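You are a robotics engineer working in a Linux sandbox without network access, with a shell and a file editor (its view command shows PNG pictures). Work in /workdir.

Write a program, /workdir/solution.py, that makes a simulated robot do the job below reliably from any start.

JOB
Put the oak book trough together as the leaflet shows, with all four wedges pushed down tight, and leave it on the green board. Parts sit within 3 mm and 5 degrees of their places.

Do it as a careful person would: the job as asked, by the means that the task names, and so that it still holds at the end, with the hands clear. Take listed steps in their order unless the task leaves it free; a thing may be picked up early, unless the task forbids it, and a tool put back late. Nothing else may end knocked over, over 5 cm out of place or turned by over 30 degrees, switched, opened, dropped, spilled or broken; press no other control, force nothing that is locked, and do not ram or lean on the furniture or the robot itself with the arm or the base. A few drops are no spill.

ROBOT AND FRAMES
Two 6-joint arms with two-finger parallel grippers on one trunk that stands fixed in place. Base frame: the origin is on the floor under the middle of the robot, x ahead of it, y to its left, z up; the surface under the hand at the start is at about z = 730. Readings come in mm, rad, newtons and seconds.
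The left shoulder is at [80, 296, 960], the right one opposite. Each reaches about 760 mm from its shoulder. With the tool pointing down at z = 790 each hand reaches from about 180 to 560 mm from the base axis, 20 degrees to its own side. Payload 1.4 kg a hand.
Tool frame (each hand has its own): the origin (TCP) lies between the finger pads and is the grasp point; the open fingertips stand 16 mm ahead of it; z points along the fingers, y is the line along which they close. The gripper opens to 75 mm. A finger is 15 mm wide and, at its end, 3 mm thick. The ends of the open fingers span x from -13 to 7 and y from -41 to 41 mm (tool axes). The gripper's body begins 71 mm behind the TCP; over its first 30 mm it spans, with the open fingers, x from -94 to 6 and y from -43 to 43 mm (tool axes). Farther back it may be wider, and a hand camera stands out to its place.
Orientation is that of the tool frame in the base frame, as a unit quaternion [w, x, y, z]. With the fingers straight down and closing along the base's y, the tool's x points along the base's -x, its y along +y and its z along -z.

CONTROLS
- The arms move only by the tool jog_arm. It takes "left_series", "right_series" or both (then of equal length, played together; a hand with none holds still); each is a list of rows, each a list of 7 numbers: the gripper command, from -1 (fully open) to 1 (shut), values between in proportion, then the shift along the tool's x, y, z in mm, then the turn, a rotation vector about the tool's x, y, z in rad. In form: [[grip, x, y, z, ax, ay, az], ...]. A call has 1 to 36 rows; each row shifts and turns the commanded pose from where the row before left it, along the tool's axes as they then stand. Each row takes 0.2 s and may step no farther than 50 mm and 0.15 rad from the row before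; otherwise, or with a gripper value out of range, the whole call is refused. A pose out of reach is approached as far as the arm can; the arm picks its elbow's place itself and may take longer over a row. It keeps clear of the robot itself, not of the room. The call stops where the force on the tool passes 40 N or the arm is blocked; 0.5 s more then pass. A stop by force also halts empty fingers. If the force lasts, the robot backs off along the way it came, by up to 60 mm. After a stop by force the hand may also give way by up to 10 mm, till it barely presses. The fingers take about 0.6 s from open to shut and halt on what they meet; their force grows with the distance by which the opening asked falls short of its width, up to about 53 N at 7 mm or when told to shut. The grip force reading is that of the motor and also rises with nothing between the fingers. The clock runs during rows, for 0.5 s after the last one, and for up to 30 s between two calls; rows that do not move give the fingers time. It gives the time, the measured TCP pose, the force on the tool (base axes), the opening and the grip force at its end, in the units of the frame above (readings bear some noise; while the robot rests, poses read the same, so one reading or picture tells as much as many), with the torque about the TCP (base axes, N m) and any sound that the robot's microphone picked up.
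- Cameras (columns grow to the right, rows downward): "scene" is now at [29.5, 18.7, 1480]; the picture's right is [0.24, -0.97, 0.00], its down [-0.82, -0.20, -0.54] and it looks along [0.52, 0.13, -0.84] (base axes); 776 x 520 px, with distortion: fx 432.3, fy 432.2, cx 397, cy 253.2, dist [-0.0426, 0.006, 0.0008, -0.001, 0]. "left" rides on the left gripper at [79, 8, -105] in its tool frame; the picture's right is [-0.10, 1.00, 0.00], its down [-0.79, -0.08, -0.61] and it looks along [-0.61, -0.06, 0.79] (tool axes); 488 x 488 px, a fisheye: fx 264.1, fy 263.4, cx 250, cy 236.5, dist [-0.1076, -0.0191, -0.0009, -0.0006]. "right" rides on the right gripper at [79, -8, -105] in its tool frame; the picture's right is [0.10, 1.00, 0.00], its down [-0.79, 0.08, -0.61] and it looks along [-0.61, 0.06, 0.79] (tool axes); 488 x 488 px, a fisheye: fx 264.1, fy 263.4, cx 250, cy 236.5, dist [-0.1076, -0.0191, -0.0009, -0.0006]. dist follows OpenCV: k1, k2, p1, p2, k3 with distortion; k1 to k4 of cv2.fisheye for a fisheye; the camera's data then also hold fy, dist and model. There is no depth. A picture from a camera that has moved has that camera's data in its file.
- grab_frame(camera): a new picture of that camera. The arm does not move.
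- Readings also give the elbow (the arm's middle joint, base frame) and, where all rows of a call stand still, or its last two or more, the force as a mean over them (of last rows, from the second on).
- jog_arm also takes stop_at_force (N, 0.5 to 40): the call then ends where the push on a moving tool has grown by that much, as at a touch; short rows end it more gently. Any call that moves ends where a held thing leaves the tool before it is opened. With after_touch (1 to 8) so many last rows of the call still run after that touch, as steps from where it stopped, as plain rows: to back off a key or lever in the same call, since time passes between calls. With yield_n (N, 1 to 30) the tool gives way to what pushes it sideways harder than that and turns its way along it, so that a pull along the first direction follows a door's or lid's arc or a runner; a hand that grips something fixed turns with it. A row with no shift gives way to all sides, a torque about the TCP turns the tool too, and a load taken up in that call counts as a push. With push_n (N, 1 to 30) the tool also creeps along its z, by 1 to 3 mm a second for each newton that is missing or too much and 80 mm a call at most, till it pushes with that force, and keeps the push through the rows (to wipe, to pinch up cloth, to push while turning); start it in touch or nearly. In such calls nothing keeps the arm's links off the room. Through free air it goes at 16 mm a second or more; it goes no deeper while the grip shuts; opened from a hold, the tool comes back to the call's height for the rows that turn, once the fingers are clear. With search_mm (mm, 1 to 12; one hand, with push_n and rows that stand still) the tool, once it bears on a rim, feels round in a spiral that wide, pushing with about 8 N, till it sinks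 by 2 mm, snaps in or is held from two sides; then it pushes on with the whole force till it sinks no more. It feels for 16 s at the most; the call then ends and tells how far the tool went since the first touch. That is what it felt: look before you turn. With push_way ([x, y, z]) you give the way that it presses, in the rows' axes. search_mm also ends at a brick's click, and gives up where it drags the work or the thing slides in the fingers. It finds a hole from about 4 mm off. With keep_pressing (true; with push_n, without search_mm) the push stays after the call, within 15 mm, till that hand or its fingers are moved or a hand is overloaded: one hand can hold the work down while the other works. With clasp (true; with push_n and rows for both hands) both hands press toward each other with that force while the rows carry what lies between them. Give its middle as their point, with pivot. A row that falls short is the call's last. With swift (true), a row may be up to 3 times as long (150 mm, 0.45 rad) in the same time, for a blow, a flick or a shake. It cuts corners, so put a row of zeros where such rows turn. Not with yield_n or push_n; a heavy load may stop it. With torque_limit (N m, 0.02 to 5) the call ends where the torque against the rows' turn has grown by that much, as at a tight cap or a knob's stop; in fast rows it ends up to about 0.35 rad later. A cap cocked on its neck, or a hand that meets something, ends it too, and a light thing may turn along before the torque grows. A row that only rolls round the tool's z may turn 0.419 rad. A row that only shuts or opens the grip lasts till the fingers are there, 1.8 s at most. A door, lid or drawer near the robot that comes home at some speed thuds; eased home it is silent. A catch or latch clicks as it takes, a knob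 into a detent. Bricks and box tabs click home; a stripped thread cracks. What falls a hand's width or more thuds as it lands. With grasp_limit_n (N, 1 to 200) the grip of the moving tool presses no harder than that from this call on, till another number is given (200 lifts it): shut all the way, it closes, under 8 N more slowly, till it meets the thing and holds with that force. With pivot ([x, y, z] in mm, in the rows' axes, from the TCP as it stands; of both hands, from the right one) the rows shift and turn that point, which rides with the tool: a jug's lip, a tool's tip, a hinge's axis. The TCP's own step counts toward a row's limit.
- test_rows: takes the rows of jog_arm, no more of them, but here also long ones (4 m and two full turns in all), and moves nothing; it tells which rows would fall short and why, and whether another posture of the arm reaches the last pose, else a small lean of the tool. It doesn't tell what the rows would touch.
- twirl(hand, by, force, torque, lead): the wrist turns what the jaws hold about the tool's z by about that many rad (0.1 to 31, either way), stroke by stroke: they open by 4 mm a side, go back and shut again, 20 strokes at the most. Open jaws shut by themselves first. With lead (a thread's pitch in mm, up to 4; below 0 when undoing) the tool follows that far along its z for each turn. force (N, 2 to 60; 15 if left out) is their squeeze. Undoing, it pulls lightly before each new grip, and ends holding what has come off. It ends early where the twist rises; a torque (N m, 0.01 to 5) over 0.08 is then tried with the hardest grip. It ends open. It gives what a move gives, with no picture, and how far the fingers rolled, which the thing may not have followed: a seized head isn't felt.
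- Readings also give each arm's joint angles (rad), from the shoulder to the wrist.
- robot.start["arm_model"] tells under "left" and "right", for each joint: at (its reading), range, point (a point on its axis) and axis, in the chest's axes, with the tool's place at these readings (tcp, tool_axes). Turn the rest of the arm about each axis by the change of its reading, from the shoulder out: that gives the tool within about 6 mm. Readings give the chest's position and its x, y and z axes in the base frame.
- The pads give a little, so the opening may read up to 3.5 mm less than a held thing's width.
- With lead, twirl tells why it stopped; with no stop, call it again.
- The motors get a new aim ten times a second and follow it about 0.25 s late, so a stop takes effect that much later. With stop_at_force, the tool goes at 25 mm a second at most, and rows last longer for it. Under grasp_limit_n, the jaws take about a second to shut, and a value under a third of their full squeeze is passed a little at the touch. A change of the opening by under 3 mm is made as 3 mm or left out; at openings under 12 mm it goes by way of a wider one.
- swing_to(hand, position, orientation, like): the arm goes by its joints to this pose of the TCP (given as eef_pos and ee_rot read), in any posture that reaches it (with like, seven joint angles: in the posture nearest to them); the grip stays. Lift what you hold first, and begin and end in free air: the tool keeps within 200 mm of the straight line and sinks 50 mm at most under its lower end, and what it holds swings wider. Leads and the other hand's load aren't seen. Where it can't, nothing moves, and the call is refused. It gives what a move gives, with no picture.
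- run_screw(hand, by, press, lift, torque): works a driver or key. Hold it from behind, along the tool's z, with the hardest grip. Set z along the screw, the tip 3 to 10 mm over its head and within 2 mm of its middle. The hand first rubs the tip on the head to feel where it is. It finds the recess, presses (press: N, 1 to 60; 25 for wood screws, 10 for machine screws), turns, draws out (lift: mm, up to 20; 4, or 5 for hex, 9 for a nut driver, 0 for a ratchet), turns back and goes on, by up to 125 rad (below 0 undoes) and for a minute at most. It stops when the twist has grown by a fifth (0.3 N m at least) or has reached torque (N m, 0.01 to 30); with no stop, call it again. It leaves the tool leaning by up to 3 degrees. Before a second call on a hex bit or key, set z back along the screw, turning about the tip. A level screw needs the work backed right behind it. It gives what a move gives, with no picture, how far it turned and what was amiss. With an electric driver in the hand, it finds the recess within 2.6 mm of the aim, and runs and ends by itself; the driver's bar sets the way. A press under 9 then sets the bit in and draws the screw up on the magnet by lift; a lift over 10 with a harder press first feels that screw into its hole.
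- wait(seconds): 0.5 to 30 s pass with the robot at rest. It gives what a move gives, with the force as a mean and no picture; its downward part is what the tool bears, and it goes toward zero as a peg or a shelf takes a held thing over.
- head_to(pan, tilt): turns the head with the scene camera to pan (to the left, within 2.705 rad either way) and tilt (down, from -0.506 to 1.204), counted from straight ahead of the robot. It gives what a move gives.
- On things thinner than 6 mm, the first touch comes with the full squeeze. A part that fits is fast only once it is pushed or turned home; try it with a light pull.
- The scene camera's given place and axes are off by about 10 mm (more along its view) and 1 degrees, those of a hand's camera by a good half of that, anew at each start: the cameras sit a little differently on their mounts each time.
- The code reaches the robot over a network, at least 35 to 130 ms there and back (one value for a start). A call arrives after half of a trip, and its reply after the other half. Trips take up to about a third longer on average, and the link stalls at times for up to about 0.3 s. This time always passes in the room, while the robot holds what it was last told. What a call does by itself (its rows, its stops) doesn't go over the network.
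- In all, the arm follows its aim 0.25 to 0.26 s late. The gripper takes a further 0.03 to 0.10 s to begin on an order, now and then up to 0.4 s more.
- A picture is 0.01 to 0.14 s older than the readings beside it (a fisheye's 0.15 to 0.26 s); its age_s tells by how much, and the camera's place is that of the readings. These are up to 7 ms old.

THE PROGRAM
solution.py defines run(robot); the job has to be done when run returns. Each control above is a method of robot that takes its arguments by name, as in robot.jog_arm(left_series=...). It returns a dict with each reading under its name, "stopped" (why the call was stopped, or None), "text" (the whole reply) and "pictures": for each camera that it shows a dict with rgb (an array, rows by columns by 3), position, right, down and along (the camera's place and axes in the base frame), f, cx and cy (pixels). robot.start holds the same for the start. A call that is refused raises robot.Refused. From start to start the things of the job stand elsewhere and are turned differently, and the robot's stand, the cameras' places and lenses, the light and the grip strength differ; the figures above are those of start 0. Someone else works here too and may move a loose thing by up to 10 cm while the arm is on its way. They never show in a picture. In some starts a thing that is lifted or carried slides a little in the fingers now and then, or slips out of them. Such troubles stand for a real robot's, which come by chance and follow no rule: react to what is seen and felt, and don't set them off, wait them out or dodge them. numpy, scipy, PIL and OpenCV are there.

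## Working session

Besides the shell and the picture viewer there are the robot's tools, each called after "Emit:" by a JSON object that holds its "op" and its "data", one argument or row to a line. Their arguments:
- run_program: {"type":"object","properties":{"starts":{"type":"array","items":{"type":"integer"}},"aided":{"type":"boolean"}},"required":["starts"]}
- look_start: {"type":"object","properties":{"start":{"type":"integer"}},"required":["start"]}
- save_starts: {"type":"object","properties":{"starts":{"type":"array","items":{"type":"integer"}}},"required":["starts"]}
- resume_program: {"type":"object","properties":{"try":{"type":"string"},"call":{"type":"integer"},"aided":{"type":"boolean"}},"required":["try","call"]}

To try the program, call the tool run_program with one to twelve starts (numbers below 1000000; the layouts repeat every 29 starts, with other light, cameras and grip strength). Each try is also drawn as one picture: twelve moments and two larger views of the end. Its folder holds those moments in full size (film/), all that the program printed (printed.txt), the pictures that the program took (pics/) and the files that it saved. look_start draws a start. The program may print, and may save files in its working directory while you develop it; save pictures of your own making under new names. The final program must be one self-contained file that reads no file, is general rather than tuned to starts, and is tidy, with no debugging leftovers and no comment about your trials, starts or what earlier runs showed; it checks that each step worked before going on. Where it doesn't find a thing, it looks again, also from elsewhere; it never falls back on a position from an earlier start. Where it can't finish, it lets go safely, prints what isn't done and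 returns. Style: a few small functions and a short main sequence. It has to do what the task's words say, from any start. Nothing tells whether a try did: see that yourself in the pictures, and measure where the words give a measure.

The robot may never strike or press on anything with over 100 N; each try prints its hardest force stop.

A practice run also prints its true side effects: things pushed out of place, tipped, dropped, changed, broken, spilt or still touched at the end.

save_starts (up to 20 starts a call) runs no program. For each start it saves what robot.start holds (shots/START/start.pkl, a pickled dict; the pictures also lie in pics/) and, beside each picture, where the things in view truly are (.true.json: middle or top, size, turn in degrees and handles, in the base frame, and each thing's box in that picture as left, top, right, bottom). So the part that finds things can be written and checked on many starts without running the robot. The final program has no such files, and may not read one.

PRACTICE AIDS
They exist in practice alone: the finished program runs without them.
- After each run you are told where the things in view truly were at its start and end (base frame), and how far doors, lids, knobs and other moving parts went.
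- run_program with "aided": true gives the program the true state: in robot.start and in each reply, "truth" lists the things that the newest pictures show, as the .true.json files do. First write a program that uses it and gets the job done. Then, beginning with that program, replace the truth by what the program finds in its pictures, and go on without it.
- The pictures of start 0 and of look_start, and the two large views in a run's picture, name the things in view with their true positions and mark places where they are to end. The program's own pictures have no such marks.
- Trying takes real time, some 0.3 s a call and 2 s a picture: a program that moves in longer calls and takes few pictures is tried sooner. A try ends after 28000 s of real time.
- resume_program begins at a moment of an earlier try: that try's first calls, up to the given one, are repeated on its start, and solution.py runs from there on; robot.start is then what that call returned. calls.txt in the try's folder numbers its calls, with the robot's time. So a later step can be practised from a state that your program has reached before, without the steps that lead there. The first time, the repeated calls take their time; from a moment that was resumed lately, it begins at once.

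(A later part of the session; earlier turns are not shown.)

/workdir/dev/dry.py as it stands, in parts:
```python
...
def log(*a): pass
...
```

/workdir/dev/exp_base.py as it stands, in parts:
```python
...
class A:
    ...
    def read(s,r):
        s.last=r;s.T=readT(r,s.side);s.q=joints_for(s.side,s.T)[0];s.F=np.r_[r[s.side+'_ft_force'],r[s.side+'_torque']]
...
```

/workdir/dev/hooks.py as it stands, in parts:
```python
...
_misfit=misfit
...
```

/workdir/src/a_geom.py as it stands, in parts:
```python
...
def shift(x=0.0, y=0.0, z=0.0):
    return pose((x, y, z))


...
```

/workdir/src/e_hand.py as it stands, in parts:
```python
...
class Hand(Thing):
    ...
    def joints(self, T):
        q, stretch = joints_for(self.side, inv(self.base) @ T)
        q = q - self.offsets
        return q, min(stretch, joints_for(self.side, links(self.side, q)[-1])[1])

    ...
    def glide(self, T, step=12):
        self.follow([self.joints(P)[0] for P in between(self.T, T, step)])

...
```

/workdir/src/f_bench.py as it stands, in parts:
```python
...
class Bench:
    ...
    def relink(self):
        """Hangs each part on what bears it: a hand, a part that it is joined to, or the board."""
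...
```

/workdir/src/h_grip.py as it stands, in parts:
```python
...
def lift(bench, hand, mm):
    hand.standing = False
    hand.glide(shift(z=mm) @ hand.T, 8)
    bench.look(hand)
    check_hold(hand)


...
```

```bash
cd /workdir; cat src/g_move.py src/h_grip.py
```

```text
# ---------------------------------------------------------------- moving about


def clearance(bench, hand, T, opening=None, skip=(), alone=False):
    """The smallest gap (mm) between anything else and the hand with what it carries, at tool pose T."""
    centres, radii = hand.balls(T, hand.opening if opening is None else opening)
    parts = [p for p in bench.parts if p not in skip]
    carried = [p for p in parts if p in hand.family()]
    for part in carried:
        points = apply(T @ inv(hand.T) @ part.T, part.shape.points[::7])
        centres, radii = np.vstack([centres, points]), np.r_[radii, np.zeros(len(points))]
    gaps = [(centres[:, 2] - np.where(radii > 0, radii, -12)).min() - BOARD_Z]
    gaps += [(p.shape.distance(apply(inv(p.T), centres)) - radii).min() for p in parts if p not in carried]
    if not alone:
        other = bench.other(hand)
        theirs, their_radii = other.balls(other.T, other.opening)
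        gaps.append((cdist(centres, theirs) - radii[:, None] - their_radii).min() - 5)
    return min(gaps)


def ease(bench, hand, poses, opening=None, skip=()):
    """Ratings of the hand's reach and room at these poses: 1 or more is ample, below 0 it cannot be there."""
    yield from (hand.joints(T)[1] / 0.25 for T in poses)
    yield from (clearance(bench, hand, T, opening, skip, True) / 10 for T in poses)


def choose(options, ratings):
    """The first of the options whose ratings are all ample, else the one whose worst is best; and that rating."""
    best = None, -np.inf
    for option in options:
        worst = 1
        for rating in ratings(option):
            worst = min(worst, rating)
            if worst < best[1] + 0.05:
                break
        else:
            best = option, worst
            if worst > 0.95:
                break
    return best


def lifted(hand, T, height, inward):
    """Joint angles that come near pose T at another height, drawn in by at least `inward` and as far as the reach needs."""
    toward = np.r_[(60, 300 * hand.sign) - T[:2, 3], 0]
    for mm in range(inward, 300, 15):
        q = hand.joints(pose(toward / norm(toward) * mm + Z * (height - T[2, 3])) @ T)[0]
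        if q[2] > 0.6:
            break
    return q.clip(LOW + 0.06, HIGH - 0.06)


def travel(bench, hand, goal):
    """Takes the hand to a pose by the lowest way that is free."""
    if hand.joints(goal)[1] < 0:
        raise Trouble(f"the {hand.name} cannot reach its place")
    ends = [(P[:3, 3], clearance(bench, hand, P)) for P in (hand.T, goal)]
    routes = []
    for rise, inward in ((None, 0), (0, 0), (30, 0), (60, 0), (100, 0), (150, 0), (60, 90), (120, 90), (200, 0), (180, 150)):
        stops = [] if rise is None else [lifted(hand, P, max(hand.at[2], goal[2, 3]) + rise, inward) for P in (hand.T, goal)]
        path = [hand.q]
        for q in stops + [hand.joints(goal)[0]]:
            change = gap(hand.pose_at(path[-1]), hand.pose_at(q))
            count = int(max(norm(change[:3]) / 25, norm(change[3:]) / 0.09, np.abs(q - path[-1]).max() / 0.08)) + 1
            path += list(np.linspace(path[-1], q, count + 1)[1:])
        poses = [hand.pose_at(q) for a, b in zip(path, path[1:]) for q in ((a + b) / 2, b)]
        gaps = np.array([clearance(bench, hand, P) for P in poses])
        want = [min(20, *(c + 0.3 * norm(P[:3, 3] - at) - 2 for at, c in ends)) for P in poses]
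        if gaps.min() > min(5, *(c for _, c in ends)) - 2:
            routes.append(((gaps - want).min(), path[1:]))
            if routes[-1][0] >= 0:
                break
    if not routes:
        raise Trouble(f"the {hand.name} has no free way")
    hand.follow(max(routes, key=lambda r: r[0])[1])


def park(bench, hand):
    travel(bench, hand, shift(290, 440 * hand.sign, 1000) @ tool(-45 * hand.sign, 25))


def survey(bench):
    """Finds the board, the parts and the hands."""
    for hand in bench.hands:
        hand.glide(shift(z=1000 - hand.at[2]) @ hand.T, 25)
        park(bench, hand)
    view = bench.view(bench.head)
    if not find_board(bench, view):
        raise Trouble("the green board was not found")
    for name in ("shelf", "rail", "end", "end", "block"):
        part = Thing(name, np.eye(4), SHAPES[name])
        if not search(bench, view, part, LIES[name][:1]):
            raise Trouble(f"a {name} was not found")
        bench.parts.append(part)
    bench.shelf, bench.rail, *ends, bench.block = bench.parts
    bench.ends = sorted(ends, key=lambda end: -end.at[1])
    for part in (bench.shelf, bench.rail, bench.block):
        if part.T[1, 1] < 0:
            part.place(part.T @ spin(Z, 180))
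    bench.wedges = [Thing("wedge", bench.block.T @ shift(x, 0, 5), SHAPES["wedge"]) for x in POCKETS]
    bench.joints = {wedge: (bench.block, shift(x, 0, 5)) for wedge, x in zip(bench.wedges, POCKETS)}
    bench.parts += bench.wedges
    bench.relink()
    things = [bench.board] + bench.parts
    fit([view], things, {t: t.freedom(2) for t in things + [bench.head]}, bench.blockers(), FINE[2:])
    for hand in bench.hands:
        if not locate_hand(bench, hand):
            raise Trouble(f"the {hand.name}'s camera does not make out the board")
    bench.block_home = bench.block.T


# ---------------------------------------------------------------- taking, carrying and letting go

WIDTH = {"shelf": 58, "rail": 18, "end": 18, "block": 44, "wedge": 7.6}
ROOM = {"shelf": 8.5, "rail": 11, "end": 14, "block": 12, "wedge": 7}


def grasps(hand, part):
    """Tool poses, in the part's axes, in which the hand can hold it."""
    if part.name == "end":
        return [shift(-18, 0, 98) @ tool(0, pitch) for pitch in (35, 20, 50)]
    if part.name == "block":
        return [shift(-55, 0, 24) @ tool(0, pitch) for pitch in (30, 15, 45)]
    steep = (30, 40, 15) if part.name == "shelf" else (40, 25, 10)
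    return [shift(0, hand.sign * y, 9) @ tool(-90 * hand.sign, pitch) for y in (25, 50) for pitch in steep]


def best_grasp(bench, hand, part, options):
    opening = WIDTH[part.name] + 2 * ROOM[part.name]
    return choose(options, lambda grasp: ease(bench, hand, [part.T @ grasp, part.T @ grasp @ shift(z=-65)], opening, part.family()))


def off_by(hand, T):
    miss = gap(hand.T, T)
    return norm(np.r_[miss[:3], 50 * miss[3:]])


def take(bench, hand, part, grasp):
    """Closes the hand on a part; `grasp` is the tool's pose in the part's axes."""
    hand.set_opening(WIDTH[part.name] + 2 * ROOM[part.name])
    travel(bench, hand, part.T @ grasp @ shift(z=-65))
    for back in (25, 0, 0, 0, 0):
        bench.look(hand)
        if part.found < 0.5:
            raise Trouble(f"the {part.name} is not where it was")
        goal = part.T @ grasp @ shift(z=-back)
        if off_by(hand, goal) < (1.5 if part.name == "wedge" else 2.5):
            break
        if off_by(hand, goal) > 12:
            hand.glide(goal @ shift(z=-3))
        hand.settle(goal, 3 if back else 1 if part.name == "wedge" else 1.5)
    hand.set_opening(0)
    if abs(hand.opening + 1 - WIDTH[part.name]) > 3:
        raise Trouble(f"the {hand.name} missed the {part.name}")
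    hand.load, hand.standing = part, True
    bench.relink()


def carry_to(hand, T):
    """The tool pose that brings the hand's load to pose T."""
    return T @ inv(hand.load.T) @ hand.T


def check_hold(hand):
    part = hand.load
    if hand.opening < WIDTH[part.name] - 4.5 or part.found < 0.4:
        raise Trouble(f"the {hand.name} has lost the {part.name}")


def lift(bench, hand, mm):
    hand.standing = False
    hand.glide(shift(z=mm) @ hand.T, 8)
    bench.look(hand)
    check_hold(hand)


def release(bench, hand):
    """Opens the hand and draws it back."""
    part, hand.load = hand.load, None
    hand.follow([hand.q])
    hand.set_opening(WIDTH[part.name] + 2 * ROOM[part.name])
    bench.relink()
    hand.glide(hand.T @ shift(z=-45))
    bench.look(hand)


def corners_of(bench, part, T):
    """The corners of a part and of what hangs on it, were it at pose T."""
    return np.vstack([apply(T @ inv(part.T) @ p.T, p.shape.corners) for p in part.family() if p in bench.parts])


def resting(bench, part, T):
    """Pose T, tipped about its x axis till a bar that sticks out of it touches the board too."""
    if bench.shelf not in part.family()[1:]:
        return T
    edge = T @ shift(y=-END_HALF)
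    _, y, z = apply(inv(edge), corners_of(bench, part, T)).T
    return edge @ pose(turn=X * np.min(z[y < -100] / -y[y < -100])) @ inv(edge) @ T


def on_board(bench, points):
    return (np.abs(apply(inv(bench.board.T), points)[:, :2]) < (162, 375)).all()


def spots(bench, part, yaws):
    """Places on the board for a part: where it is, then the others from the nearest on."""
    places = [bench.board.T @ shift(x, y) @ spin(Z, yaw) for x in range(-90, 91, 15) for y in range(-340, 261, 20) for yaw in yaws]
    places.sort(key=lambda T: norm(T[:2, 3] - part.at[:2]) + 3 * abs(heading(inv(part.T) @ T)))
    return [T for T in [flat(part.T)] + places if on_board(bench, corners_of(bench, part, T))]


def flat(T):
    return shift(*T[:2, 3], BOARD_Z) @ spin(Z, heading(T))


def stand(bench, hand, T):
    """Sets the load on the board at pose T and keeps hold of it."""
    if not hand.standing or norm(hand.load.at - T[:3, 3]) > 5:
        if hand.standing:
            lift(bench, hand, 8)
        travel(bench, hand, shift(z=7) @ carry_to(hand, T))
        bench.look(hand)
        hand.glide(shift(z=1) @ carry_to(hand, T), 3)
        hand.standing = True
    hand.glide(carry_to(hand, T), 3)
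    bench.look(hand)


def put_down(bench, hand, T):
    stand(bench, hand, T)
    if bench.shelf in hand.load.family()[1:]:
        stand(bench, hand, resting(bench, hand.load, flat(hand.load.T)))
    release(bench, hand)


def fetch(bench, hand, part):
    """Takes a part; the other hand first brings it nearer where this one cannot reach it."""
    if hand.load is part:
        return
    grasp, rating = best_grasp(bench, hand, part, grasps(hand, part))
    helper = bench.other(hand)
    if rating < 0.4 and not helper.load:
        take(bench, helper, part, best_grasp(bench, helper, part, grasps(helper, part))[0])

        def ratings(T):
            yield max(min(ease(bench, hand, [T @ g, T @ g @ shift(z=-65)], 75, [part])) for g in grasps(hand, part))
            yield from ease(bench, helper, [carry_to(helper, T)], helper.opening + 17)
        put_down(bench, helper, choose([T @ shift(z=part.at[2] - BOARD_Z) for T in spots(bench, part, [0])], ratings)[0])
        park(bench, helper)
        grasp, rating = best_grasp(bench, hand, part, grasps(hand, part))
    take(bench, hand, part, grasp)
```

```bash
cd /workdir; cat src/i_join.py src/j_wedge.py src/z_main.py; cat dev/hooks.py dev/build.py dev/dry.py
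```

```text
# ---------------------------------------------------------------- tenons into mortises

ENTRY = TIP - SHOULDER


def seat_of(kind):
    """Where a bar or the right end sits, in the axes of the left end."""
    if kind == "end":
        return shift(y=-2 * (SHOULDER + END_HALF))
    return shift(MORTISE[kind][0], -SHOULDER - END_HALF, MORTISE[kind][1])


def feed(bench, hand, target, nose, axis, within, eyes):
    """Leads the nose of the hand's load into its hole. `target(depth)` is the load's pose that many mm in, along its axis."""
    part = hand.load

    def aim(depth, tries, aside=0):
        goal = carry_to(hand, target(depth) @ shift(x=aside))
        hand.settle(goal, 0.8 * within[0], apply(part.T, nose), part.T[:3, :3] @ axis, 50 if part.name == "end" else 22, tries)

    def miss_at(depth):
        bench.look(*eyes)
        check_hold(hand)
        miss = misfit(part, target(depth), nose)
        if norm(miss[:3]) > 30:
            raise Trouble(f"the hole for the {part.name} is not where it was")
        return miss
    for _ in range(3):
        for _ in range(5):
            miss = miss_at(-3)
            if (np.abs(miss) < within).all():
                break
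            if norm(miss[:3]) > 8:
                hand.glide(carry_to(hand, target(-7)), 4)
            aim(-3, 6)
        lead = hand.lead.copy()
        aim(-0.5, 3)
        for aside in (0, 0, 1, -1):
            aim(3, 2, aside)
            aim(7, 2, aside)
            hand.lead = lead.copy()
            if miss_at(0)[:3] @ axis > 3:
                return
        hand.glide(carry_to(hand, target(-7)), 3)
    raise Trouble(f"the {part.name} does not enter")


def bring_together(bench, part):
    """With the part in the right hand and the left end in the left, takes both to where they can be joined and wedged."""
    (left, right), end = bench.hands, bench.ends[0]
    work = [p for p in bench.parts if p in end.family()]

    def lying(T):
        return T @ spin(X, -1) if part.name == "end" else resting(bench, end, T)

    def approach(T):
        return [carry_to(right, lying(T) @ seat_of(part.name) @ shift(y=-short)) for short in (0, ENTRY + 16 + max(0, T[1, 3] - end.at[1]))]

    def ratings(T):
        yield 1 if on_board(bench, apply(T @ seat_of(part.name), part.shape.corners)) else -1
        if part.name == "end":
            for kind in MORTISE:
                yield from ease(bench, right, wedge_poses(T @ seat_of(kind), kind, -1), 22, work + [part])
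        else:
            yield from (max(r, 0.6) for r in ease(bench, left, wedge_poses(T @ spin(X, 6) @ seat_of(part.name), part.name, 1), 22, work + [part]))
        yield from ease(bench, right, approach(T), skip=work)
        yield from ease(bench, left, [carry_to(left, lying(T))], skip=[part])
    site, rating = choose(spots(bench, end, (0, -10, 10, -20)), ratings)
    if rating < 0:
        raise Trouble(f"there is no room to put the {part.name} on")
    travel(bench, right, approach(site)[1])
    stand(bench, left, lying(site))


def join(bench, part):
    """Puts the shelf, the rail or the right end onto what the left hand holds by the left end."""
    (left, right), end = bench.hands, bench.ends[0]
    host = bench.shelf if part.name == "end" else end
    seat = seat_of(part.name) if host is end else inv(seat_of("shelf")) @ seat_of("end")
    nose = (0, TIP, 0) if host is end else (12, END_HALF, 72)

    def target(depth):
        return host.T @ seat @ shift(y=depth - ENTRY)
    fetch(bench, right, part)
    if part not in bench.joints and right.standing:
        lift(bench, right, 8 if part.name == "end" else 25)
    fetch(bench, left, end)
    if part not in bench.joints:
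        bring_together(bench, part)
        bench.look(left, right)
        right.glide(carry_to(right, target(-10)))
        feed(bench, right, target, nose, Y, (0.9, 2.5, 0.9, 2, 1.3, 2), bench.hands)
        right.glide(carry_to(right, target(30)), 5)
        bench.joints[part] = host, seat
    for beyond in (None, 3, 7, 10, 10):
        if beyond:
            right.glide(carry_to(right, target(ENTRY + beyond)), 5)
        bench.look(left, right)
        if bench.short_of_home(part)[1] > -0.8:
            break
    if part.name == "end":
        right.glide(shift(z=BOARD_Z - part.at[2]) @ right.T, 3)
    release(bench, right)
    if part.name == "end":
        release(bench, left)


# ---------------------------------------------------------------- wedges

TIGHT = 45.0
LOW_GRASP = shift(0, -7, 42.5) @ tool(-90, -45)
HEAD_GRASP = {1: shift(0, 8, 65) @ tool(-90, 55), -1: shift(0, -8, 61) @ tool(90, 55)}


def slot_of(kind, side):
    """Where a tight wedge sits, in the bar's axes."""
    return shift(0, side * 135.35, TENON[kind][1]) @ spin(X, -3.2 * side) @ shift(z=-TIGHT)


def entering(kind, side, depth, short=0.0):
    """A wedge whose tip is so far down its slot, leaning away from the end, in the bar's axes."""
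    return shift(0, side * (135.35 + short / 2), TENON[kind][1]) @ spin(X, -9 * side) @ shift(z=-depth)


def fingertips_on(side, pitch):
    """The tool's pose, in the wedge's axes, with the shut fingertips on its head."""
    return shift(0, side * 2, WEDGE_LENGTH) @ spin(X, -11 * side) @ tool(0, pitch) @ shift(z=-16)


def wedge_poses(T, kind, side):
    """The tool poses that it takes to wedge a bar that lies at pose T."""
    grasp = HEAD_GRASP[side]
    return [T @ entering(kind, side, -20) @ shift(y=25 * side) @ grasp, T @ entering(kind, side, 17) @ grasp @ shift(z=-45),
            T @ entering(kind, side, 17) @ grasp, T @ slot_of(kind, side) @ fingertips_on(side, 35)]


def wedge_in(bench, host, side):
    return next((w for w, (h, seat) in bench.joints.items() if w.name == "wedge" and h is host and seat[1, 3] * side > 0), None)


def move_block(bench, T):
    fetch(bench, bench.right, bench.block)
    put_down(bench, bench.right, T)


def draw_wedge(bench, grasps_to_come):
    """The right hand draws the nearest wedge from the block; it first turns the block its way where it has to."""
    right, block = bench.right, bench.block
    wedges = [w for w in bench.wedges if bench.joints.get(w, [None])[0] is block]

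    def ratings(T):
        for wedge, grasp in zip(wedges, grasps_to_come):
            P = T @ inv(block.T) @ wedge.T @ grasp
            yield from ease(bench, right, [P, P @ shift(z=-65), shift(z=40) @ P], 22, block.family())
    if min(ratings(block.T)) < 0.5:
        fetch(bench, right, block)
        place, _ = choose(spots(bench, block, (-8, -16, -24, -35, 0)),
                          lambda T: itertools.chain(ratings(T), ease(bench, right, [carry_to(right, T)], 68)))
        move_block(bench, place)
    take(bench, right, wedges[0], grasps_to_come[0])
    del bench.joints[wedges[0]]
    lift(bench, right, 40)


def lay_by(bench, bar):
    """The left hand lays the work down where it can get at the bar's left slot."""
    left, end = bench.left, bench.ends[0]

    def ratings(T):
        return ease(bench, left, wedge_poses(T @ inv(end.T) @ bar.T, bar.name, 1), 22, end.family())
    if left.load is end or min(ratings(end.T)) < 0.2:
        fetch(bench, left, end)
        place, _ = choose(spots(bench, end, (0, 10, 20)), lambda T: itertools.chain(
            (1.5 * r for r in ratings(resting(bench, end, T))), ease(bench, left, [carry_to(left, resting(bench, end, T))])))
        put_down(bench, left, place)


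def hand_over(bench, giver, taker, grasp):
    wedge = giver.load
    places = [bench.board.T @ shift(x, y, z) @ spin(Z, yaw) for z in (70, 110, 160) for yaw in (0, 20, -20)
              for x in (-40, 0, -80, 40, -130) for y in (-100, -60, -140, -20, -180, 20, 60, -220)]
    place, _ = choose(places, lambda T: itertools.chain(
        ease(bench, giver, [carry_to(giver, T), carry_to(giver, T) @ shift(z=-45)]),
        ease(bench, taker, [T @ grasp, T @ grasp @ shift(z=-65)], 22, [wedge])))
    travel(bench, giver, carry_to(giver, place))
    bench.look(giver)
    check_hold(giver)
    take(bench, taker, wedge, grasp)
    taker.standing = False
    release(bench, giver)


def set_wedge(bench, hand, bar):
    """Starts the wedge that the hand holds into the bar's slot on its side, and lets it slide down."""
    wedge, side = hand.load, hand.sign

    def target(depth):
        return bar.T @ entering(bar.name, side, depth, -bench.short_of_home(bar if side > 0 else bench.ends[1])[1])
    travel(bench, hand, carry_to(hand, target(-20) @ shift(y=25 * side)))
    bench.look(hand)
    hand.glide(carry_to(hand, target(-10) @ shift(y=4 * side)), 6)
    feed(bench, hand, target, (0, 0, 0), -Z, (0.6, 1.2, 2, 3, 2.5, 2.5), [hand])
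    hand.glide(carry_to(hand, target(17)), 3)
    bench.joints[wedge] = bar, slot_of(bar.name, side)
    wedge.place(bar.T @ slot_of(bar.name, side) @ shift(z=4))
    release(bench, hand)


def push_wedge(bench, hand, wedge):
    """Pushes a wedge down with the shut fingertips."""
    hand.set_opening(0)
    grasp, _ = choose([fingertips_on(hand.sign, pitch) for pitch in (20, 35, 50)],
                      lambda g: (hand.joints(wedge.T @ g @ shift(z=-back))[1] / 0.25 for back in (0, 35)))
    travel(bench, hand, wedge.T @ grasp @ shift(z=-35))
    bench.look(hand)
    for newtons in (8, 15, 25):
        hand.glide(wedge.T @ grasp @ shift(z=-9), 5)
        bench.look(hand)
        hand.settle(wedge.T @ grasp @ shift(z=-3), 1.5)
        hand.press(-wedge.T[:3, 2], newtons)
        bench.look(hand)
        log('   pressed', newtons, 'tip', show(inv(wedge.T) @ hand.T @ shift(z=16))[:3], bench.short_of_home(wedge))
        hand.glide(hand.T @ shift(z=-25), 6)
        bench.look(hand)
        log('   after', newtons, bench.short_of_home(wedge), bench.short_of_home(bench.shelf))
    bench.pressed.append(wedge)


def fasten(bench, hand, bar):
    """Wedges the bar on the hand's side."""
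    left, right = bench.hands
    if not wedge_in(bench, bar, hand.sign):
        if not any(h.load in bench.wedges for h in bench.hands):
            draw_wedge(bench, [LOW_GRASP if side > 0 else HEAD_GRASP[side] for side in (1, -1)
                               for host in (bench.shelf, bench.rail) if not wedge_in(bench, host, side)])
        if hand.load not in bench.wedges:
            lay_by(bench, bar)
            hand_over(bench, right, left, HEAD_GRASP[1])
        set_wedge(bench, hand, bar)
    push_wedge(bench, hand, wedge_in(bench, bar, hand.sign))


# ---------------------------------------------------------------- the job


def open_steps(bench):
    """What is still to do, in the leaflet's order: words, function and arguments."""
    bars = bench.shelf, bench.rail
    for part, hand, wedged in ((bench.shelf, bench.left, bars[:1]), (bench.rail, bench.left, bars[1:]), (bench.ends[1], bench.right, bars)):
        if part not in bench.joints or bench.short_of_home(part)[1] < -3.5:
            yield f"putting the {part.name} on", join, part
        for bar in wedged:
            if wedge_in(bench, bar, hand.sign) not in bench.pressed:
                yield f"wedging the {bar.name} on the {hand.side}", fasten, hand, bar
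    if norm(bench.block.at - bench.block_home[:3, 3]) > 25 or abs(heading(inv(bench.block_home) @ bench.block.T)) > 18:
        yield "putting the wedge block back", move_block, bench.block_home


def recover(bench):
    raise Trouble("no recovery")


def run(robot):
    bench = Bench(robot)
    survey(bench)
    for _ in range(20):
        steps = list(open_steps(bench))
        if not steps:
            break
        _, step, *arguments = steps[0]
        step(bench, *arguments)
    for hand in bench.hands:
        park(bench, hand)


# ======== DEV HOOKS
import pickle, time as _time, base64 as _b64
_count=[0]
_look=Bench.look; _view=Bench.view; _views=[]
def _v(self,camera):
    v=_view(self,camera); _views.append(v); return v
Bench.view=_v
_LOG=open('log.txt','w')
def log(*a): print(*a,file=_LOG,flush=True)
def _dump(self,tag=''):
    for v in _views:
        im=overlay(v,[self.board]+self.parts,self.blockers(),2)
        if v.fisheye: im=im[::-1,::-1]
        cv2.imwrite('v%03d_%s.jpg'%(_count[0],v.camera.name),im[:,:,::-1],[1,85])
    _views.clear(); _count[0]+=1
def _now(b): return max(h.reply['time_s'] for h in b.hands)
def _l(self,*hands,**k):
    b={h:h.T for h in self.hands}; state=encode(self,(hands,k)); t=_time.process_time(); s=_look(self,*hands,**k)
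    pickle.dump((state,[(v.camera.name,{**v.lens,'rgb':cv2.imencode('.png',v.lens['rgb'])[1]}) for v in _views]),open('k%03d.pkl'%_count[0],'wb'))
    log('  look',_count[0],'t=%.0f'%_now(self),'(%.1fs)'%(_time.process_time()-t),'%.2f'%s,*[h.side[0]+str((gap(b[h],h.T)*[1,1,1,57,57,57]).round(1)) for h in hands],' '.join('%s%.2f/%d'%(p.name[0],p.found,p.in_view) for p in self.parts if p.in_view>10))
    _dump(self); return s
Bench.look=_l
def checkpoint(bench,name):
    bench.robot.wait(seconds=0.51)
    pickle.dump(encode(bench),open('cp_%s.pkl'%name,'wb'))
    log('checkpoint',name,'t=',_now(bench))
def restore(robot,blob):
    return decode(pickle.loads(_b64.b64decode(blob)),robot)[0]
_upd=Hand.update; _JL=open('joints.txt','w')
def _u(self,reply):
    _upd(self,reply); s=self.side
    print(s,reply['time_s'],*joints_for(s,self.aim)[0].round(5),*self.q.round(5),*reply[s+'_ft_force'],*reply[s+'_torque'],self.opening,reply[s+'_finger_force'],file=_JL,flush=True)
    if 'text' in reply and any(w in reply['text'] for w in ('sound','click','thud','heard')): log('  SOUND',reply['time_s'],[l for l in reply['text'].split('\n') if any(w in l for w in ('sound','click','thud','heard'))])
Hand.update=_u
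def _wrap(name):
    f=globals()[name]
    def g(*a,**k):
        log(name,*[x.name if isinstance(x,Thing) else x for x in a if isinstance(x,(Thing,int,float,str))]); return f(*a,**k)
    globals()[name]=g
for _n in ('take','lift','release','put_down','join','slide_on','hand_over','lay_by','set_wedge','drive','recover','park','enter'):
    if _n in globals(): _wrap(_n)
_choose=choose
def choose(o,r):
    t=_time.process_time(); x=_choose(o,r); log('  choose',show(x[0]) if np.shape(x[0])==(4,4) else '','%.2f (%.1fs)'%(x[1],_time.process_time()-t)); return x
_misfit=misfit
def misfit(*a):
    m=_misfit(*a); log('    misfit',m); return m
import sys,glob,base64
# build.py [test.py [checkpoint.pkl]] ; no args: the clean final program
src=''.join(open(f).read() for f in sorted(glob.glob('/workdir/src/[a-z]_*.py')))
if len(sys.argv)>1:
    src+='\n'+open('/workdir/dev/dbg.py').read()+open('/workdir/dev/hooks.py').read()
    if len(sys.argv)>2: src+='\nBLOB=%r\n'%base64.b64encode(open(sys.argv[2],'rb').read())
    src+=open(sys.argv[1]).read()
open('/workdir/solution.py','w').write(src); compile(src,'solution.py','exec')
# ideal-robot dry run: checks the planning for reach and collisions
exec(open('/workdir/dev/lib.py').read())
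exec(compile(open('/workdir/src/z_main.py').read(),'z_main','exec'))
B=pickle.load(open('/workdir/dev/boards.pkl','rb'))
V=len(sys.argv)==2
def log(*a): pass
class Dry:
    def __init__(s,k): s.start=pickle.load(open('/workdir/shots/%d/start.pkl'%k,'rb'))
S={}
def setq(h,q):
    h.q=np.array(q); h.place(h.pose_at(h.q))
    for s,f in h.fingers.items(): f.place(h.T@shift(y=s*h.opening/2))
def ctx():
    f=sys._getframe(2); n=[]
    while f:
        if f.f_code.co_name not in('glide','follow','<module>','run','<lambda>','settle','dry'): n.append(f.f_code.co_name)
        f=f.f_back
    return '/'.join(n[::-1])
def follow(h,path):
    b=S['b']; c=ctx(); S['t']+=0.2*len(path)+0.9
    m=min(joints_for(h.side,links(h.side,q)[-1])[1] for q in path); m=min(m,min(min((q-LOW).min(),(HIGH-q).min()) for q in path))
    skip=[]
    contact=not c.endswith('travel')
    if contact and h.load: skip=list(h.load.family())
    o=b.other(h)
    g=min(clearance(b,h,h.pose_at(q),skip=skip,alone=contact and 'hand_over' in c) for q in path) if b.parts else 99
    if V: print('  %-50s %s n=%d reach %.2f gap %.1f'%(c,h.side[0],len(path),m,g),show(h.pose_at(path[-1]))[:3].round())
    if m<0.055: S['w'].append('%s %s reach %.2f'%(c,h.side[0],m))
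    if g<(2.5 if contact else 4): S['w'].append('%s %s gap %.1f'%(c,h.side[0],g))
    setq(h,path[-1])
Hand.follow=follow
def settle(h,T,*a,**k): S['t']+=2; follow(h,[h.joints(T)[0]])
Hand.settle=settle
def setop(h,mm):
    f=sys._getframe(1); S['t']+=1.2
    h.opening=max(mm,WIDTH[f.f_locals['part'].name]-1) if f.f_code.co_name=='take' else mm; setq(h,h.q)
Hand.set_opening=setop
def press(h,*a): S['t']+=4
Hand.press=press
def look(b,*hands):
    b.relink(); S['t']+=0.7; S['p']+=len(hands)
    for p in b.parts:
        p.found=1
        if p in b.joints and p.name=='wedge' and b.joints[p][0] is not b.block: p.place(b.joints[p][0].T@b.joints[p][1])
    if S['b'].ends[1] in b.joints and not b.left.load and not b.right.load:
        e=b.ends[0]; mo=flat(e.T)@inv(e.T); root=e.lineage()[-1]; root.place(mo@root.T); b.ends[1].place(e.T@seat_of('end'))
    return 1
Bench.look=look
_sh=Bench.short_of_home
def survey(b):
    S['b']=b; T=B[S['k']]; b.board.place(T)
    for n,P in (('shelf',shift(35,0,9)),('rail',shift(-105,0,22)),('end',shift(30,245)),('end',shift(30,-245)),('block',shift(0,-335))): b.parts.append(Thing(n,T@P,SHAPES[n]))
    b.shelf,b.rail,*b.ends,b.block=b.parts
    b.wedges=[Thing('wedge',b.block.T@shift(x,0,5),SHAPES['wedge']) for x in POCKETS]
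    b.joints={w:(b.block,shift(x,0,5)) for w,x in zip(b.wedges,POCKETS)}; b.parts+=b.wedges; b.relink(); b.block_home=T@shift(0,-335)
    for h in b.hands: setq(h,h.joints(shift(290,440*h.sign,1000)@tool(-45*h.sign,25))[0])
    if 'tweak' in S: S['tweak'](b)
_choose=choose
def choose(o,r):
    x=_choose(o,r); c=sys._getframe(1).f_code.co_name
    if V: print('   choose',c,'%.2f'%x[1],show(inv(S['b'].board.T)@x[0]).round() if c not in('best_grasp','push_wedge') else '')
    if x[1]<0.5: S['w'].append('choose %s %.2f'%(c,x[1]))
    return x
def dry(k):
    S.update(k=k,t=0,p=0,w=[]); t=time.time()
    try: run(Dry(k))
    except Trouble as e:
        import traceback; S['w'].append('TROUBLE %s in %s'%(e,[f.name for f in traceback.extract_tb(e.__traceback__)][2:]))
    print(k,B[k][:2,3].round(),'t=%d pics=%d cpu=%d'%(S['t'],S['p'],time.time()-t),'; '.join(dict.fromkeys(S['w'])),flush=True)
if __name__=='__main__':
    for k in (map(int,sys.argv[1:]) if sys.argv[1:] else range(29)): dry(k)
```

```bash
cd /workdir; python3 - <<'E'
import re
s=open('src/j_wedge.py').read()
s=s.replace("""    del bench.joints[wedges[0]]
    lift(bench, right, 40)""","""    del bench.joints[wedges[0]]
    bench.relink()
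    lift(bench, right, 40)""")
s=s.replace("""    bench.pressed.append(wedge)
""","""    bench.pressed.append(wedge)
    hand.glide(shift(z=25) @ hand.T)
""")
open('src/j_wedge.py','w').write(s)
s=open('dev/hooks.py').read()
s=s.replace("""for _n in ('take','lift','release','put_down','join','slide_on','hand_over','lay_by','set_wedge','drive','recover','park','enter'):""","""for _n in ('take','lift','release','put_down','join','hand_over','lay_by','set_wedge','recover','park','fasten','draw_wedge','push_wedge','move_block','bring_together','feed'):""")
s=s.replace("""    m=_misfit(*a); log('    misfit',m); return m""","""    m=_misfit(*a)
    if sys._getframe(1).f_code.co_name=='miss_at' or sys._getframe(2).f_code.co_name in('join',): log('    misfit',m)
    return m""")
s=s.replace("import pickle, time as _time","import sys, pickle, time as _time")
open('dev/hooks.py','w').write(s)
E
cat dev/dbg.py dev/lib.py dev/res.py; (time python3 dev/dry.py 0 1 2 3 4 5 6 7 8 9 10 11 12 13 14 > /tmp/d1.txt 2>&1 &  python3 dev/dry.py 15 16 17 18 19 20 21 22 23 24 25 26 27 28 > /tmp/d2.txt 2>&1; wait); cat /tmp/d1.txt /tmp/d2.txt
```

```text
def overlay(view, things, blockers=(), scale=2, crop=None):
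    im=cv2.resize(view.lens['rgb'],None,fx=scale,fy=scale,interpolation=cv2.INTER_CUBIC)
    solid=[(t.T,t.shape) for t in [*things,*blockers]]
    for t in things:
        idx,outl=visible_edges(view,t,solid)
        if not len(idx): continue
        pts,miss,rate,w=match_edges(view,t,idx,outl,2)
        px=(view.project(pts)[0]+.5)*scale-.5
        for p,m,ww,o in zip(px,miss,w,outl):
            col=(255,0,0) if ww<.05 or abs(m)>1.3 else ((0,255,255) if o else (0,0,255))
            cv2.circle(im,(int(round(p[0]*16)),int(round(p[1]*16))),12 if scale<3 else 16,col,-1,cv2.LINE_AA,4)
    if crop is not None: im=im[crop[1]*scale:crop[3]*scale,crop[0]*scale:crop[2]*scale]
    return im
def show(T): return np.r_[T[:3,3],np.degrees(rotvec(T))].round(2)
np.set_printoptions(precision=2, suppress=True, linewidth=170)
def encode(bench,extra=None):
    objs=[bench]; shapes={**SHAPES,**FINGERS,'palm':PALM}
    def enc(x):
        if x is bench.robot: return ('@r',0)
        if isinstance(x,(Thing,Bench)):
            if not any(o is x for o in objs): objs.append(x)
            return ('@o',[i for i,o in enumerate(objs) if o is x][0])
        if isinstance(x,Shape): return ('@s',[k for k,v in shapes.items() if v is x][0])
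        if isinstance(x,(list,tuple)): return type(x)(enc(y) for y in x)
        if isinstance(x,dict): return {enc(k):enc(v) for k,v in x.items() if not(isinstance(k,str) and k in('pictures','text','truth'))}
        if isinstance(x,np.ndarray): return x.copy()
        return x
    out=[]; ex=enc(extra)
    while len(out)<len(objs): o=objs[len(out)]; out.append((type(o).__name__,enc(o.__dict__)))
    return out,ex
def decode(state,robot):
    data,ex=state; objs=[object.__new__(globals()[n]) for n,_ in data]; shapes={**SHAPES,**FINGERS,'palm':PALM}
    def dec(x):
        if isinstance(x,tuple) and len(x)==2 and isinstance(x[0],str) and x[0] in('@o','@s','@r'): return objs[x[1]] if x[0]=='@o' else robot if x[0]=='@r' else shapes[x[1]]
        if isinstance(x,(list,tuple)): return type(x)(dec(y) for y in x)
        if isinstance(x,dict): return {dec(k):dec(v) for k,v in x.items()}
        if isinstance(x,np.ndarray): return x.copy()
        return x
    for o,(_,d) in zip(objs,data): o.__dict__.update(dec(d))
    return objs[0],dec(ex)
import glob, pickle, sys, json, time
sys.path.insert(0,'/workdir/dev')
from mont import mont
for _f in sorted(glob.glob('/workdir/src/[a-y]_*.py'))+['/workdir/dev/dbg.py','/workdir/dev/calib.py']:
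    exec(compile(open(_f).read(),_f,'exec'))
def truth_things(tr):
    out=[]
    for t in tr:
        k={'green board':'board','trough shelf':'shelf','trough rail':'rail','trough end':'end','dark wedge':'wedge','wedge block':'block'}.get(t['name'])
        if k:
            c=np.array(t.get('centre',t.get('top')),float); c[2]={'board':740,'shelf':749,'rail':762,'end':740,'wedge':745,'block':740}[k]
            out.append(Thing(k,pose(c,[0,0,np.radians(t['yaw']+90)]),SHAPES[k]))
    return out
class FakeRobot:
    def __init__(s,pics): s.pics={n:{**p,'rgb':cv2.imdecode(p['rgb'],1)} for n,p in pics}
    def grab_frame(s,camera): return {'pictures':s.pics}
def load_look(path):
    state,pics=pickle.load(open(path,'rb')); r=FakeRobot(pics)
    b,(hands,k)=decode(state,r); return b,hands,k
def draw(b,hands,out='/tmp/a.png',scale=2,crop=None):
    ims=[overlay(b.view(getattr(h,'camera',h)),[b.board]+b.parts,b.blockers(),scale)[::-1,::-1] for h in hands]
    if crop: ims=[im[crop[1]*scale:crop[3]*scale,crop[0]*scale:crop[2]*scale] for im in ims]
    mont([np.ascontiguousarray(i) for i in ims],out,2)
import sys,pickle,subprocess
# res.py RUN LOOKNO|cpname test.py : builds a solution that resumes; prints the call number
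run,what,test=sys.argv[1:4]; import glob,re
d=glob.glob('/workdir/runs/%03d_*'%int(run))[0]
log=open(d+'/log.txt').read()
if what.isdigit():
    state=pickle.load(open(d+'/k%03d.pkl'%int(what),'rb'))[0]
else: state=pickle.load(open(d+'/cp_%s.pkl'%what,'rb'))
pickle.dump(state,open('/tmp/state.pkl','wb'))
t=max(o['reply']['time_s'] for n,o in state[0] if n=='Hand')
calls=[l.split() for l in open(d+'/calls.txt')]
c=[x for x in calls if abs(float(x[1])-t)<0.051 and x[3]!='grab_frame']
subprocess.run(['python3','/workdir/dev/build.py',test,'/tmp/state.pkl'])
print(d.split('/')[-1],'call',c)
0 [432. 170.] t=273 pics=59 cpu=7 choose best_grasp 0.42; join/release r gap -8.4; fasten/draw_wedge/take r gap 1.2; fasten/set_wedge/release l gap -8.1; TROUBLE the right hand has no free way in ['join', 'bring_together', 'travel']
1 [445. -56.] t=803 pics=174 cpu=10 join/release r gap -8.4; fasten/draw_wedge/take r gap 1.2; fasten/set_wedge/release l gap -8.1; fasten/set_wedge/release l gap -5.2; join/release r gap -3.5; fasten/set_wedge/release r gap -8.9; fasten/set_wedge/release r gap -5.2
2 [438.  33.] t=295 pics=64 cpu=6 join/release r gap -8.4; fasten/draw_wedge/take r gap 1.2; fasten/set_wedge/release l gap -8.1; TROUBLE the right hand has no free way in ['join', 'bring_together', 'travel']
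3 [432.  81.] t=296 pics=64 cpu=6 join/release r gap -8.4; fasten/draw_wedge/take r gap 1.2; fasten/set_wedge/release l gap -8.1; TROUBLE the right hand has no free way in ['join', 'bring_together', 'travel']
4 [444. -24.] t=801 pics=174 cpu=11 join/release r gap -8.4; fasten/draw_wedge/take r gap 1.2; fasten/set_wedge/release l gap -8.1; fasten/set_wedge/release l gap -5.2; join/release r gap -3.5; fasten/set_wedge/release r gap -8.9; fasten/set_wedge/release r gap -5.2
5 [437. -40.] t=807 pics=174 cpu=11 join/release r gap -8.4; fasten/draw_wedge/take r gap 1.2; fasten/set_wedge/release l gap -8.1; fasten/set_wedge/release l gap -5.2; join/release r gap -3.5; fasten/set_wedge/release r gap -8.9; fasten/set_wedge/release r gap -5.2
6 [397. 122.] t=298 pics=64 cpu=7 join/release r gap -8.4; fasten/draw_wedge/take r gap 1.2; fasten/set_wedge/release l gap -8.1; TROUBLE the right hand has no free way in ['join', 'bring_together', 'travel']
7 [435.   4.] t=813 pics=176 cpu=12 join/release r gap -8.4; fasten/draw_wedge/take r gap 1.2; fasten/set_wedge/release l gap -8.1; fasten/set_wedge/release l gap -5.2; join/bring_together/travel r gap 2.4; join/release r gap -3.5; fasten/set_wedge/release r gap -8.9; fasten/set_wedge/release r gap -5.2
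8 [532.  78.] t=849 pics=183 cpu=16 choose best_grasp -0.57; join/release r gap -8.4; fasten/draw_wedge/take r gap 1.2; fasten/set_wedge/release l gap -8.1; fasten/set_wedge/release l gap -5.2; join/release r gap -3.5; fasten/set_wedge/release r gap -8.9; fasten/set_wedge/release r gap -5.2
9 [424. 134.] t=269 pics=59 cpu=6 join/release r gap -8.4; fasten/draw_wedge/take r gap 1.2; fasten/set_wedge/release l gap -8.1; TROUBLE the right hand has no free way in ['join', 'bring_together', 'travel']
10 [437.  39.] t=296 pics=64 cpu=6 join/release r gap -8.4; fasten/draw_wedge/take r gap 1.2; fasten/set_wedge/release l gap -8.1; TROUBLE the right hand has no free way in ['join', 'bring_together', 'travel']
11 [530. 100.] t=334 pics=71 cpu=11 choose best_grasp -0.70; join/fetch/take/travel l reach 0.05; join/fetch/take/travel r reach 0.05; join/release r gap -8.4; fasten/draw_wedge/take r gap 1.2; fasten/set_wedge/release l gap -8.1; TROUBLE the right hand has no free way in ['join', 'bring_together', 'travel']
12 [442. -38.] t=804 pics=174 cpu=10 join/release r gap -8.4; fasten/draw_wedge/take r gap 1.2; fasten/set_wedge/release l gap -8.1; fasten/set_wedge/release l gap -5.2; join/release r gap -3.5; fasten/set_wedge/release r gap -8.9; fasten/set_wedge/release r gap -5.2
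13 [433.  46.] t=295 pics=64 cpu=6 join/release r gap -8.4; fasten/draw_wedge/take r gap 1.2; fasten/set_wedge/release l gap -8.1; TROUBLE the right hand has no free way in ['join', 'bring_together', 'travel']
14 [436. 107.] t=778 pics=169 cpu=13 join/release r gap -8.4; fasten/draw_wedge/take r gap 1.2; fasten/set_wedge/release l gap -8.1; fasten/set_wedge/release l gap -5.2; join/release r gap -3.5; fasten/set_wedge/release r gap -8.9; fasten/set_wedge/release r gap -5.2
15 [382.  92.] t=300 pics=64 cpu=6 join/release r gap -8.4; fasten/draw_wedge/take r gap 1.2; fasten/set_wedge/release l gap -8.1; TROUBLE the right hand has no free way in ['join', 'bring_together', 'travel']
16 [483.   5.] t=793 pics=174 cpu=10 join/release r gap -8.4; fasten/draw_wedge/take r gap 1.2; fasten/set_wedge/release l gap -8.1; join/bring_together/travel r gap -0.2; fasten/set_wedge/release l gap -5.2; join/release r gap -3.5; fasten/set_wedge/release r gap -8.9; fasten/set_wedge/release r gap -5.2
17 [527. 102.] t=337 pics=71 cpu=13 choose best_grasp -0.66; join/fetch/take/travel r reach 0.05; join/release r gap -8.4; fasten/draw_wedge/take r gap 1.2; fasten/set_wedge/release l gap -8.1; TROUBLE the right hand has no free way in ['join', 'bring_together', 'travel']
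18 [475.  84.] t=802 pics=174 cpu=12 join/release r gap -8.4; fasten/draw_wedge/take r gap 1.2; fasten/set_wedge/release l gap -8.1; join/bring_together/travel r gap -3.8; join/bring_together/stand/lift l gap 1.6; join/bring_together/stand/travel l gap 2.0; fasten/set_wedge/release l gap -5.2; join/release r gap -3.5; fasten/set_wedge/release r gap -8.9; fasten/set_wedge/release r gap -5.2
19 [440. 127.] t=790 pics=169 cpu=13 join/release r gap -8.4; fasten/draw_wedge/take r gap 1.2; fasten/set_wedge/release l gap -8.1; fasten/set_wedge/release l gap -5.2; join/release r gap -3.5; fasten/set_wedge/release r gap -8.9; fasten/set_wedge/release r gap -5.2
20 [393.   1.] t=814 pics=174 cpu=12 join/release r gap -8.4; fasten/draw_wedge/take r gap 1.2; fasten/set_wedge/release l gap -8.1; fasten/set_wedge/release l gap -5.2; join/release r gap -3.5; fasten/set_wedge/release r gap -8.9; fasten/set_wedge/release r gap -5.2
21 [481.  29.] t=798 pics=174 cpu=11 join/release r gap -8.4; fasten/draw_wedge/take r gap 1.2; fasten/set_wedge/release l gap -8.1; fasten/set_wedge/release l gap -5.2; join/release r gap -3.5; fasten/set_wedge/release r gap -8.9; fasten/set_wedge/release r gap -5.2
22 [492. -42.] t=802 pics=176 cpu=10 join/release r gap -8.4; fasten/draw_wedge/take r gap 1.2; fasten/set_wedge/release l gap -8.1; fasten/set_wedge/release l gap -5.2; join/release r gap -3.5; fasten/set_wedge/release r gap -8.9; fasten/set_wedge/release r gap -5.2
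23 [526. 162.] t=335 pics=71 cpu=11 choose best_grasp -1.28; choose fetch 0.25; choose best_grasp 0.25; join/fetch/take r gap -10.1; join/fetch/take r gap -10.0; join/fetch/take r gap -4.5; join/release r gap -8.4; fasten/draw_wedge/take r gap 1.2; fasten/set_wedge/release l gap -8.1; join/fetch/take/travel l gap 2.9; join/fetch/take l gap 2.5; TROUBLE the right hand has no free way in ['join', 'bring_together', 'travel']
24 [431. 126.] t=778 pics=167 cpu=13 join/fetch/take/travel r reach 0.04; join/release r gap -8.4; fasten/draw_wedge/take r gap 1.2; fasten/set_wedge/release l gap -8.1; fasten/set_wedge/release l gap -5.2; join/release r gap -3.5; fasten/set_wedge/release r gap -8.9; fasten/set_wedge/release r gap -5.2
25 [481. -55.] t=803 pics=176 cpu=9 join/release r gap -8.4; fasten/draw_wedge/take r gap 1.2; fasten/set_wedge/release l gap -8.1; fasten/set_wedge/release l gap -5.2; join/release r gap -3.5; fasten/set_wedge/release r gap -8.9; fasten/set_wedge/release r gap -5.2
26 [526. 117.] t=342 pics=73 cpu=12 choose best_grasp -0.68; join/fetch/take/travel l reach 0.04; join/fetch/park/travel l reach 0.05; join/release r gap -8.4; fasten/draw_wedge/take r gap 1.2; fasten/set_wedge/release l gap -8.1; TROUBLE the right hand has no free way in ['join', 'bring_together', 'travel']
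27 [392.  64.] t=300 pics=64 cpu=6 join/release r gap -8.4; fasten/draw_wedge/take r gap 1.2; fasten/set_wedge/release l gap -8.1; TROUBLE the right hand has no free way in ['join', 'bring_together', 'travel']
28 [435.   4.] t=813 pics=176 cpu=11 join/release r gap -8.4; fasten/draw_wedge/take r gap 1.2; fasten/set_wedge/release l gap -8.1; fasten/set_wedge/release l gap -5.2; join/bring_together/travel r gap 2.4; join/release r gap -3.5; fasten/set_wedge/release r gap -8.9; fasten/set_wedge/release r gap -5.2
real	2m25.323s
user	2m24.446s
sys	0m0.307s
```

```bash
cd /workdir; python3 dev/dry.py 2 | cut -c1-150 | grep -v "feed\|/take  " | tail -42; python3 dev/dry.py 14 | grep choose
```

```text
  fasten/draw_wedge/move_block/put_down/stand/lift   r n=2 reach 0.59 gap 22.6 [ 389. -303.  772.]
  fasten/draw_wedge/move_block/put_down/stand/travel r n=13 reach 0.48 gap 19.0 [ 348. -266.  771.]
  fasten/draw_wedge/move_block/put_down/stand        r n=2 reach 0.48 gap 19.6 [ 348. -266.  765.]
  fasten/draw_wedge/move_block/put_down/stand        r n=1 reach 0.48 gap 18.6 [ 348. -266.  764.]
  fasten/draw_wedge/move_block/put_down/release      r n=1 reach 0.48 gap 12.0 [ 348. -266.  764.]
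  fasten/draw_wedge/move_block/put_down/release      r n=4 reach 0.46 gap 12.0 [ 327. -257.  803.]
  fasten/draw_wedge/take/travel                      r n=37 reach 0.43 gap 6.0 [ 323. -313.  833.]
  fasten/draw_wedge/lift                             r n=6 reach 0.55 gap 7.9 [ 341. -271.  828.]
   choose lay_by 1.00 [ -0. 180.   0.   0.   0.  10.]
  fasten/lay_by/put_down/stand                       l n=1 reach 0.80 gap 65.6 [417. 210. 838.]
  fasten/lay_by/put_down/stand                       l n=12 reach 0.81 gap 64.2 [419. 199. 838.]
  fasten/lay_by/put_down/release                     l n=1 reach 0.89 gap 11.9 [419. 199. 838.]
  fasten/lay_by/put_down/release                     l n=4 reach 0.88 gap 14.0 [395. 190. 875.]
   choose hand_over 1.00 [ -40. -220.   70.    0.    0.    0.]
  fasten/hand_over/travel                            r n=14 reach 0.55 gap 10.3 [ 402. -195.  852.]
  fasten/hand_over/take/travel                       l n=23 reach 0.69 gap 26.0 [ 401. -126.  912.]
  fasten/hand_over/release                           r n=1 reach 0.68 gap 10.3 [ 402. -195.  852.]
  fasten/hand_over/release                           r n=4 reach 0.56 gap 7.0 [ 403. -226.  884.]
  fasten/set_wedge/travel                            l n=28 reach 0.21 gap 15.3 [405. 256. 874.]
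  fasten/set_wedge                                   l n=4 reach 0.47 gap 13.5 [409. 235. 865.]
  fasten/set_wedge                                   l n=4 reach 0.53 gap 5.3 [410. 230. 838.]
  fasten/set_wedge/release                           l n=1 reach 0.53 gap -8.1 [410. 230. 838.]
  fasten/set_wedge/release                           l n=4 reach 0.37 gap 15.4 [403. 267. 862.]
   choose push_wedge 1.00 
  fasten/push_wedge/travel                           l n=26 reach 0.45 gap 15.0 [394. 224. 857.]
  fasten/push_wedge                                  l n=6 reach 0.92 gap 8.5 [403. 222. 833.]
  fasten/push_wedge                                  l n=1 reach 0.92 gap 3.8 [405. 222. 827.]
  fasten/push_wedge                                  l n=5 reach 0.92 gap 7.6 [396. 223. 851.]
  fasten/push_wedge                                  l n=4 reach 0.92 gap 8.5 [403. 222. 833.]
  fasten/push_wedge                                  l n=1 reach 0.92 gap 3.8 [405. 222. 827.]
  fasten/push_wedge                                  l n=5 reach 0.92 gap 7.6 [396. 223. 851.]
  fasten/push_wedge                                  l n=4 reach 0.92 gap 8.5 [403. 222. 833.]
  fasten/push_wedge                                  l n=1 reach 0.92 gap 3.8 [405. 222. 827.]
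  fasten/push_wedge                                  l n=5 reach 0.92 gap 7.6 [396. 223. 851.]
  fasten/push_wedge                                  l n=3 reach 0.94 gap 14.3 [396. 223. 876.]
   choose best_grasp 1.00 
  join/fetch/take/travel                             r n=42 reach 0.46 gap 20.0 [334. -36. 821.]
  join/lift                                          r n=4 reach 0.95 gap 32.5 [333.   6. 796.]
   choose best_grasp 1.00 
  join/fetch/take/travel                             l n=6 reach 0.90 gap 11.7 [384. 186. 891.]
   choose bring_together 0.98 [-30. 180.   0.   0.   0.  10.]
2 [438.  33.] t=295 pics=64 cpu=7 join/release r gap -8.4; fasten/draw_wedge/take r gap 1.2; fasten/set_wedge/release l gap -8.1; TROUBLE the right ha
   choose best_grasp 1.00 
   choose best_grasp 1.00 
   choose bring_together 0.83 [ 15. 140.   0.   0.   0.  10.]
   choose best_grasp 1.00 
   choose draw_wedge 0.96 [  15. -340.    0.    0.    0.   -8.]
   choose lay_by 1.00 [ 15. 140.   0.   0.   0.  10.]
   choose hand_over 1.00 [ -40. -220.   70.    0.    0.    0.]
   choose push_wedge 1.00 
   choose best_grasp 1.00 
   choose best_grasp 1.00 
   choose bring_together 0.88 [-60.  20.   0.   0.   0. -10.]
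   choose lay_by 1.00 [-60.  80.   0.   0.   0.   0.]
   choose hand_over 1.00 [ -80. -220.   70.    0.    0.    0.]
   choose push_wedge 1.00 
   choose best_grasp 1.00 
   choose best_grasp 1.00 
   choose bring_together 1.00 [-60.  80.   0.   0.   0.   0.]
   choose push_wedge 1.00 
   choose push_wedge 1.00 
```

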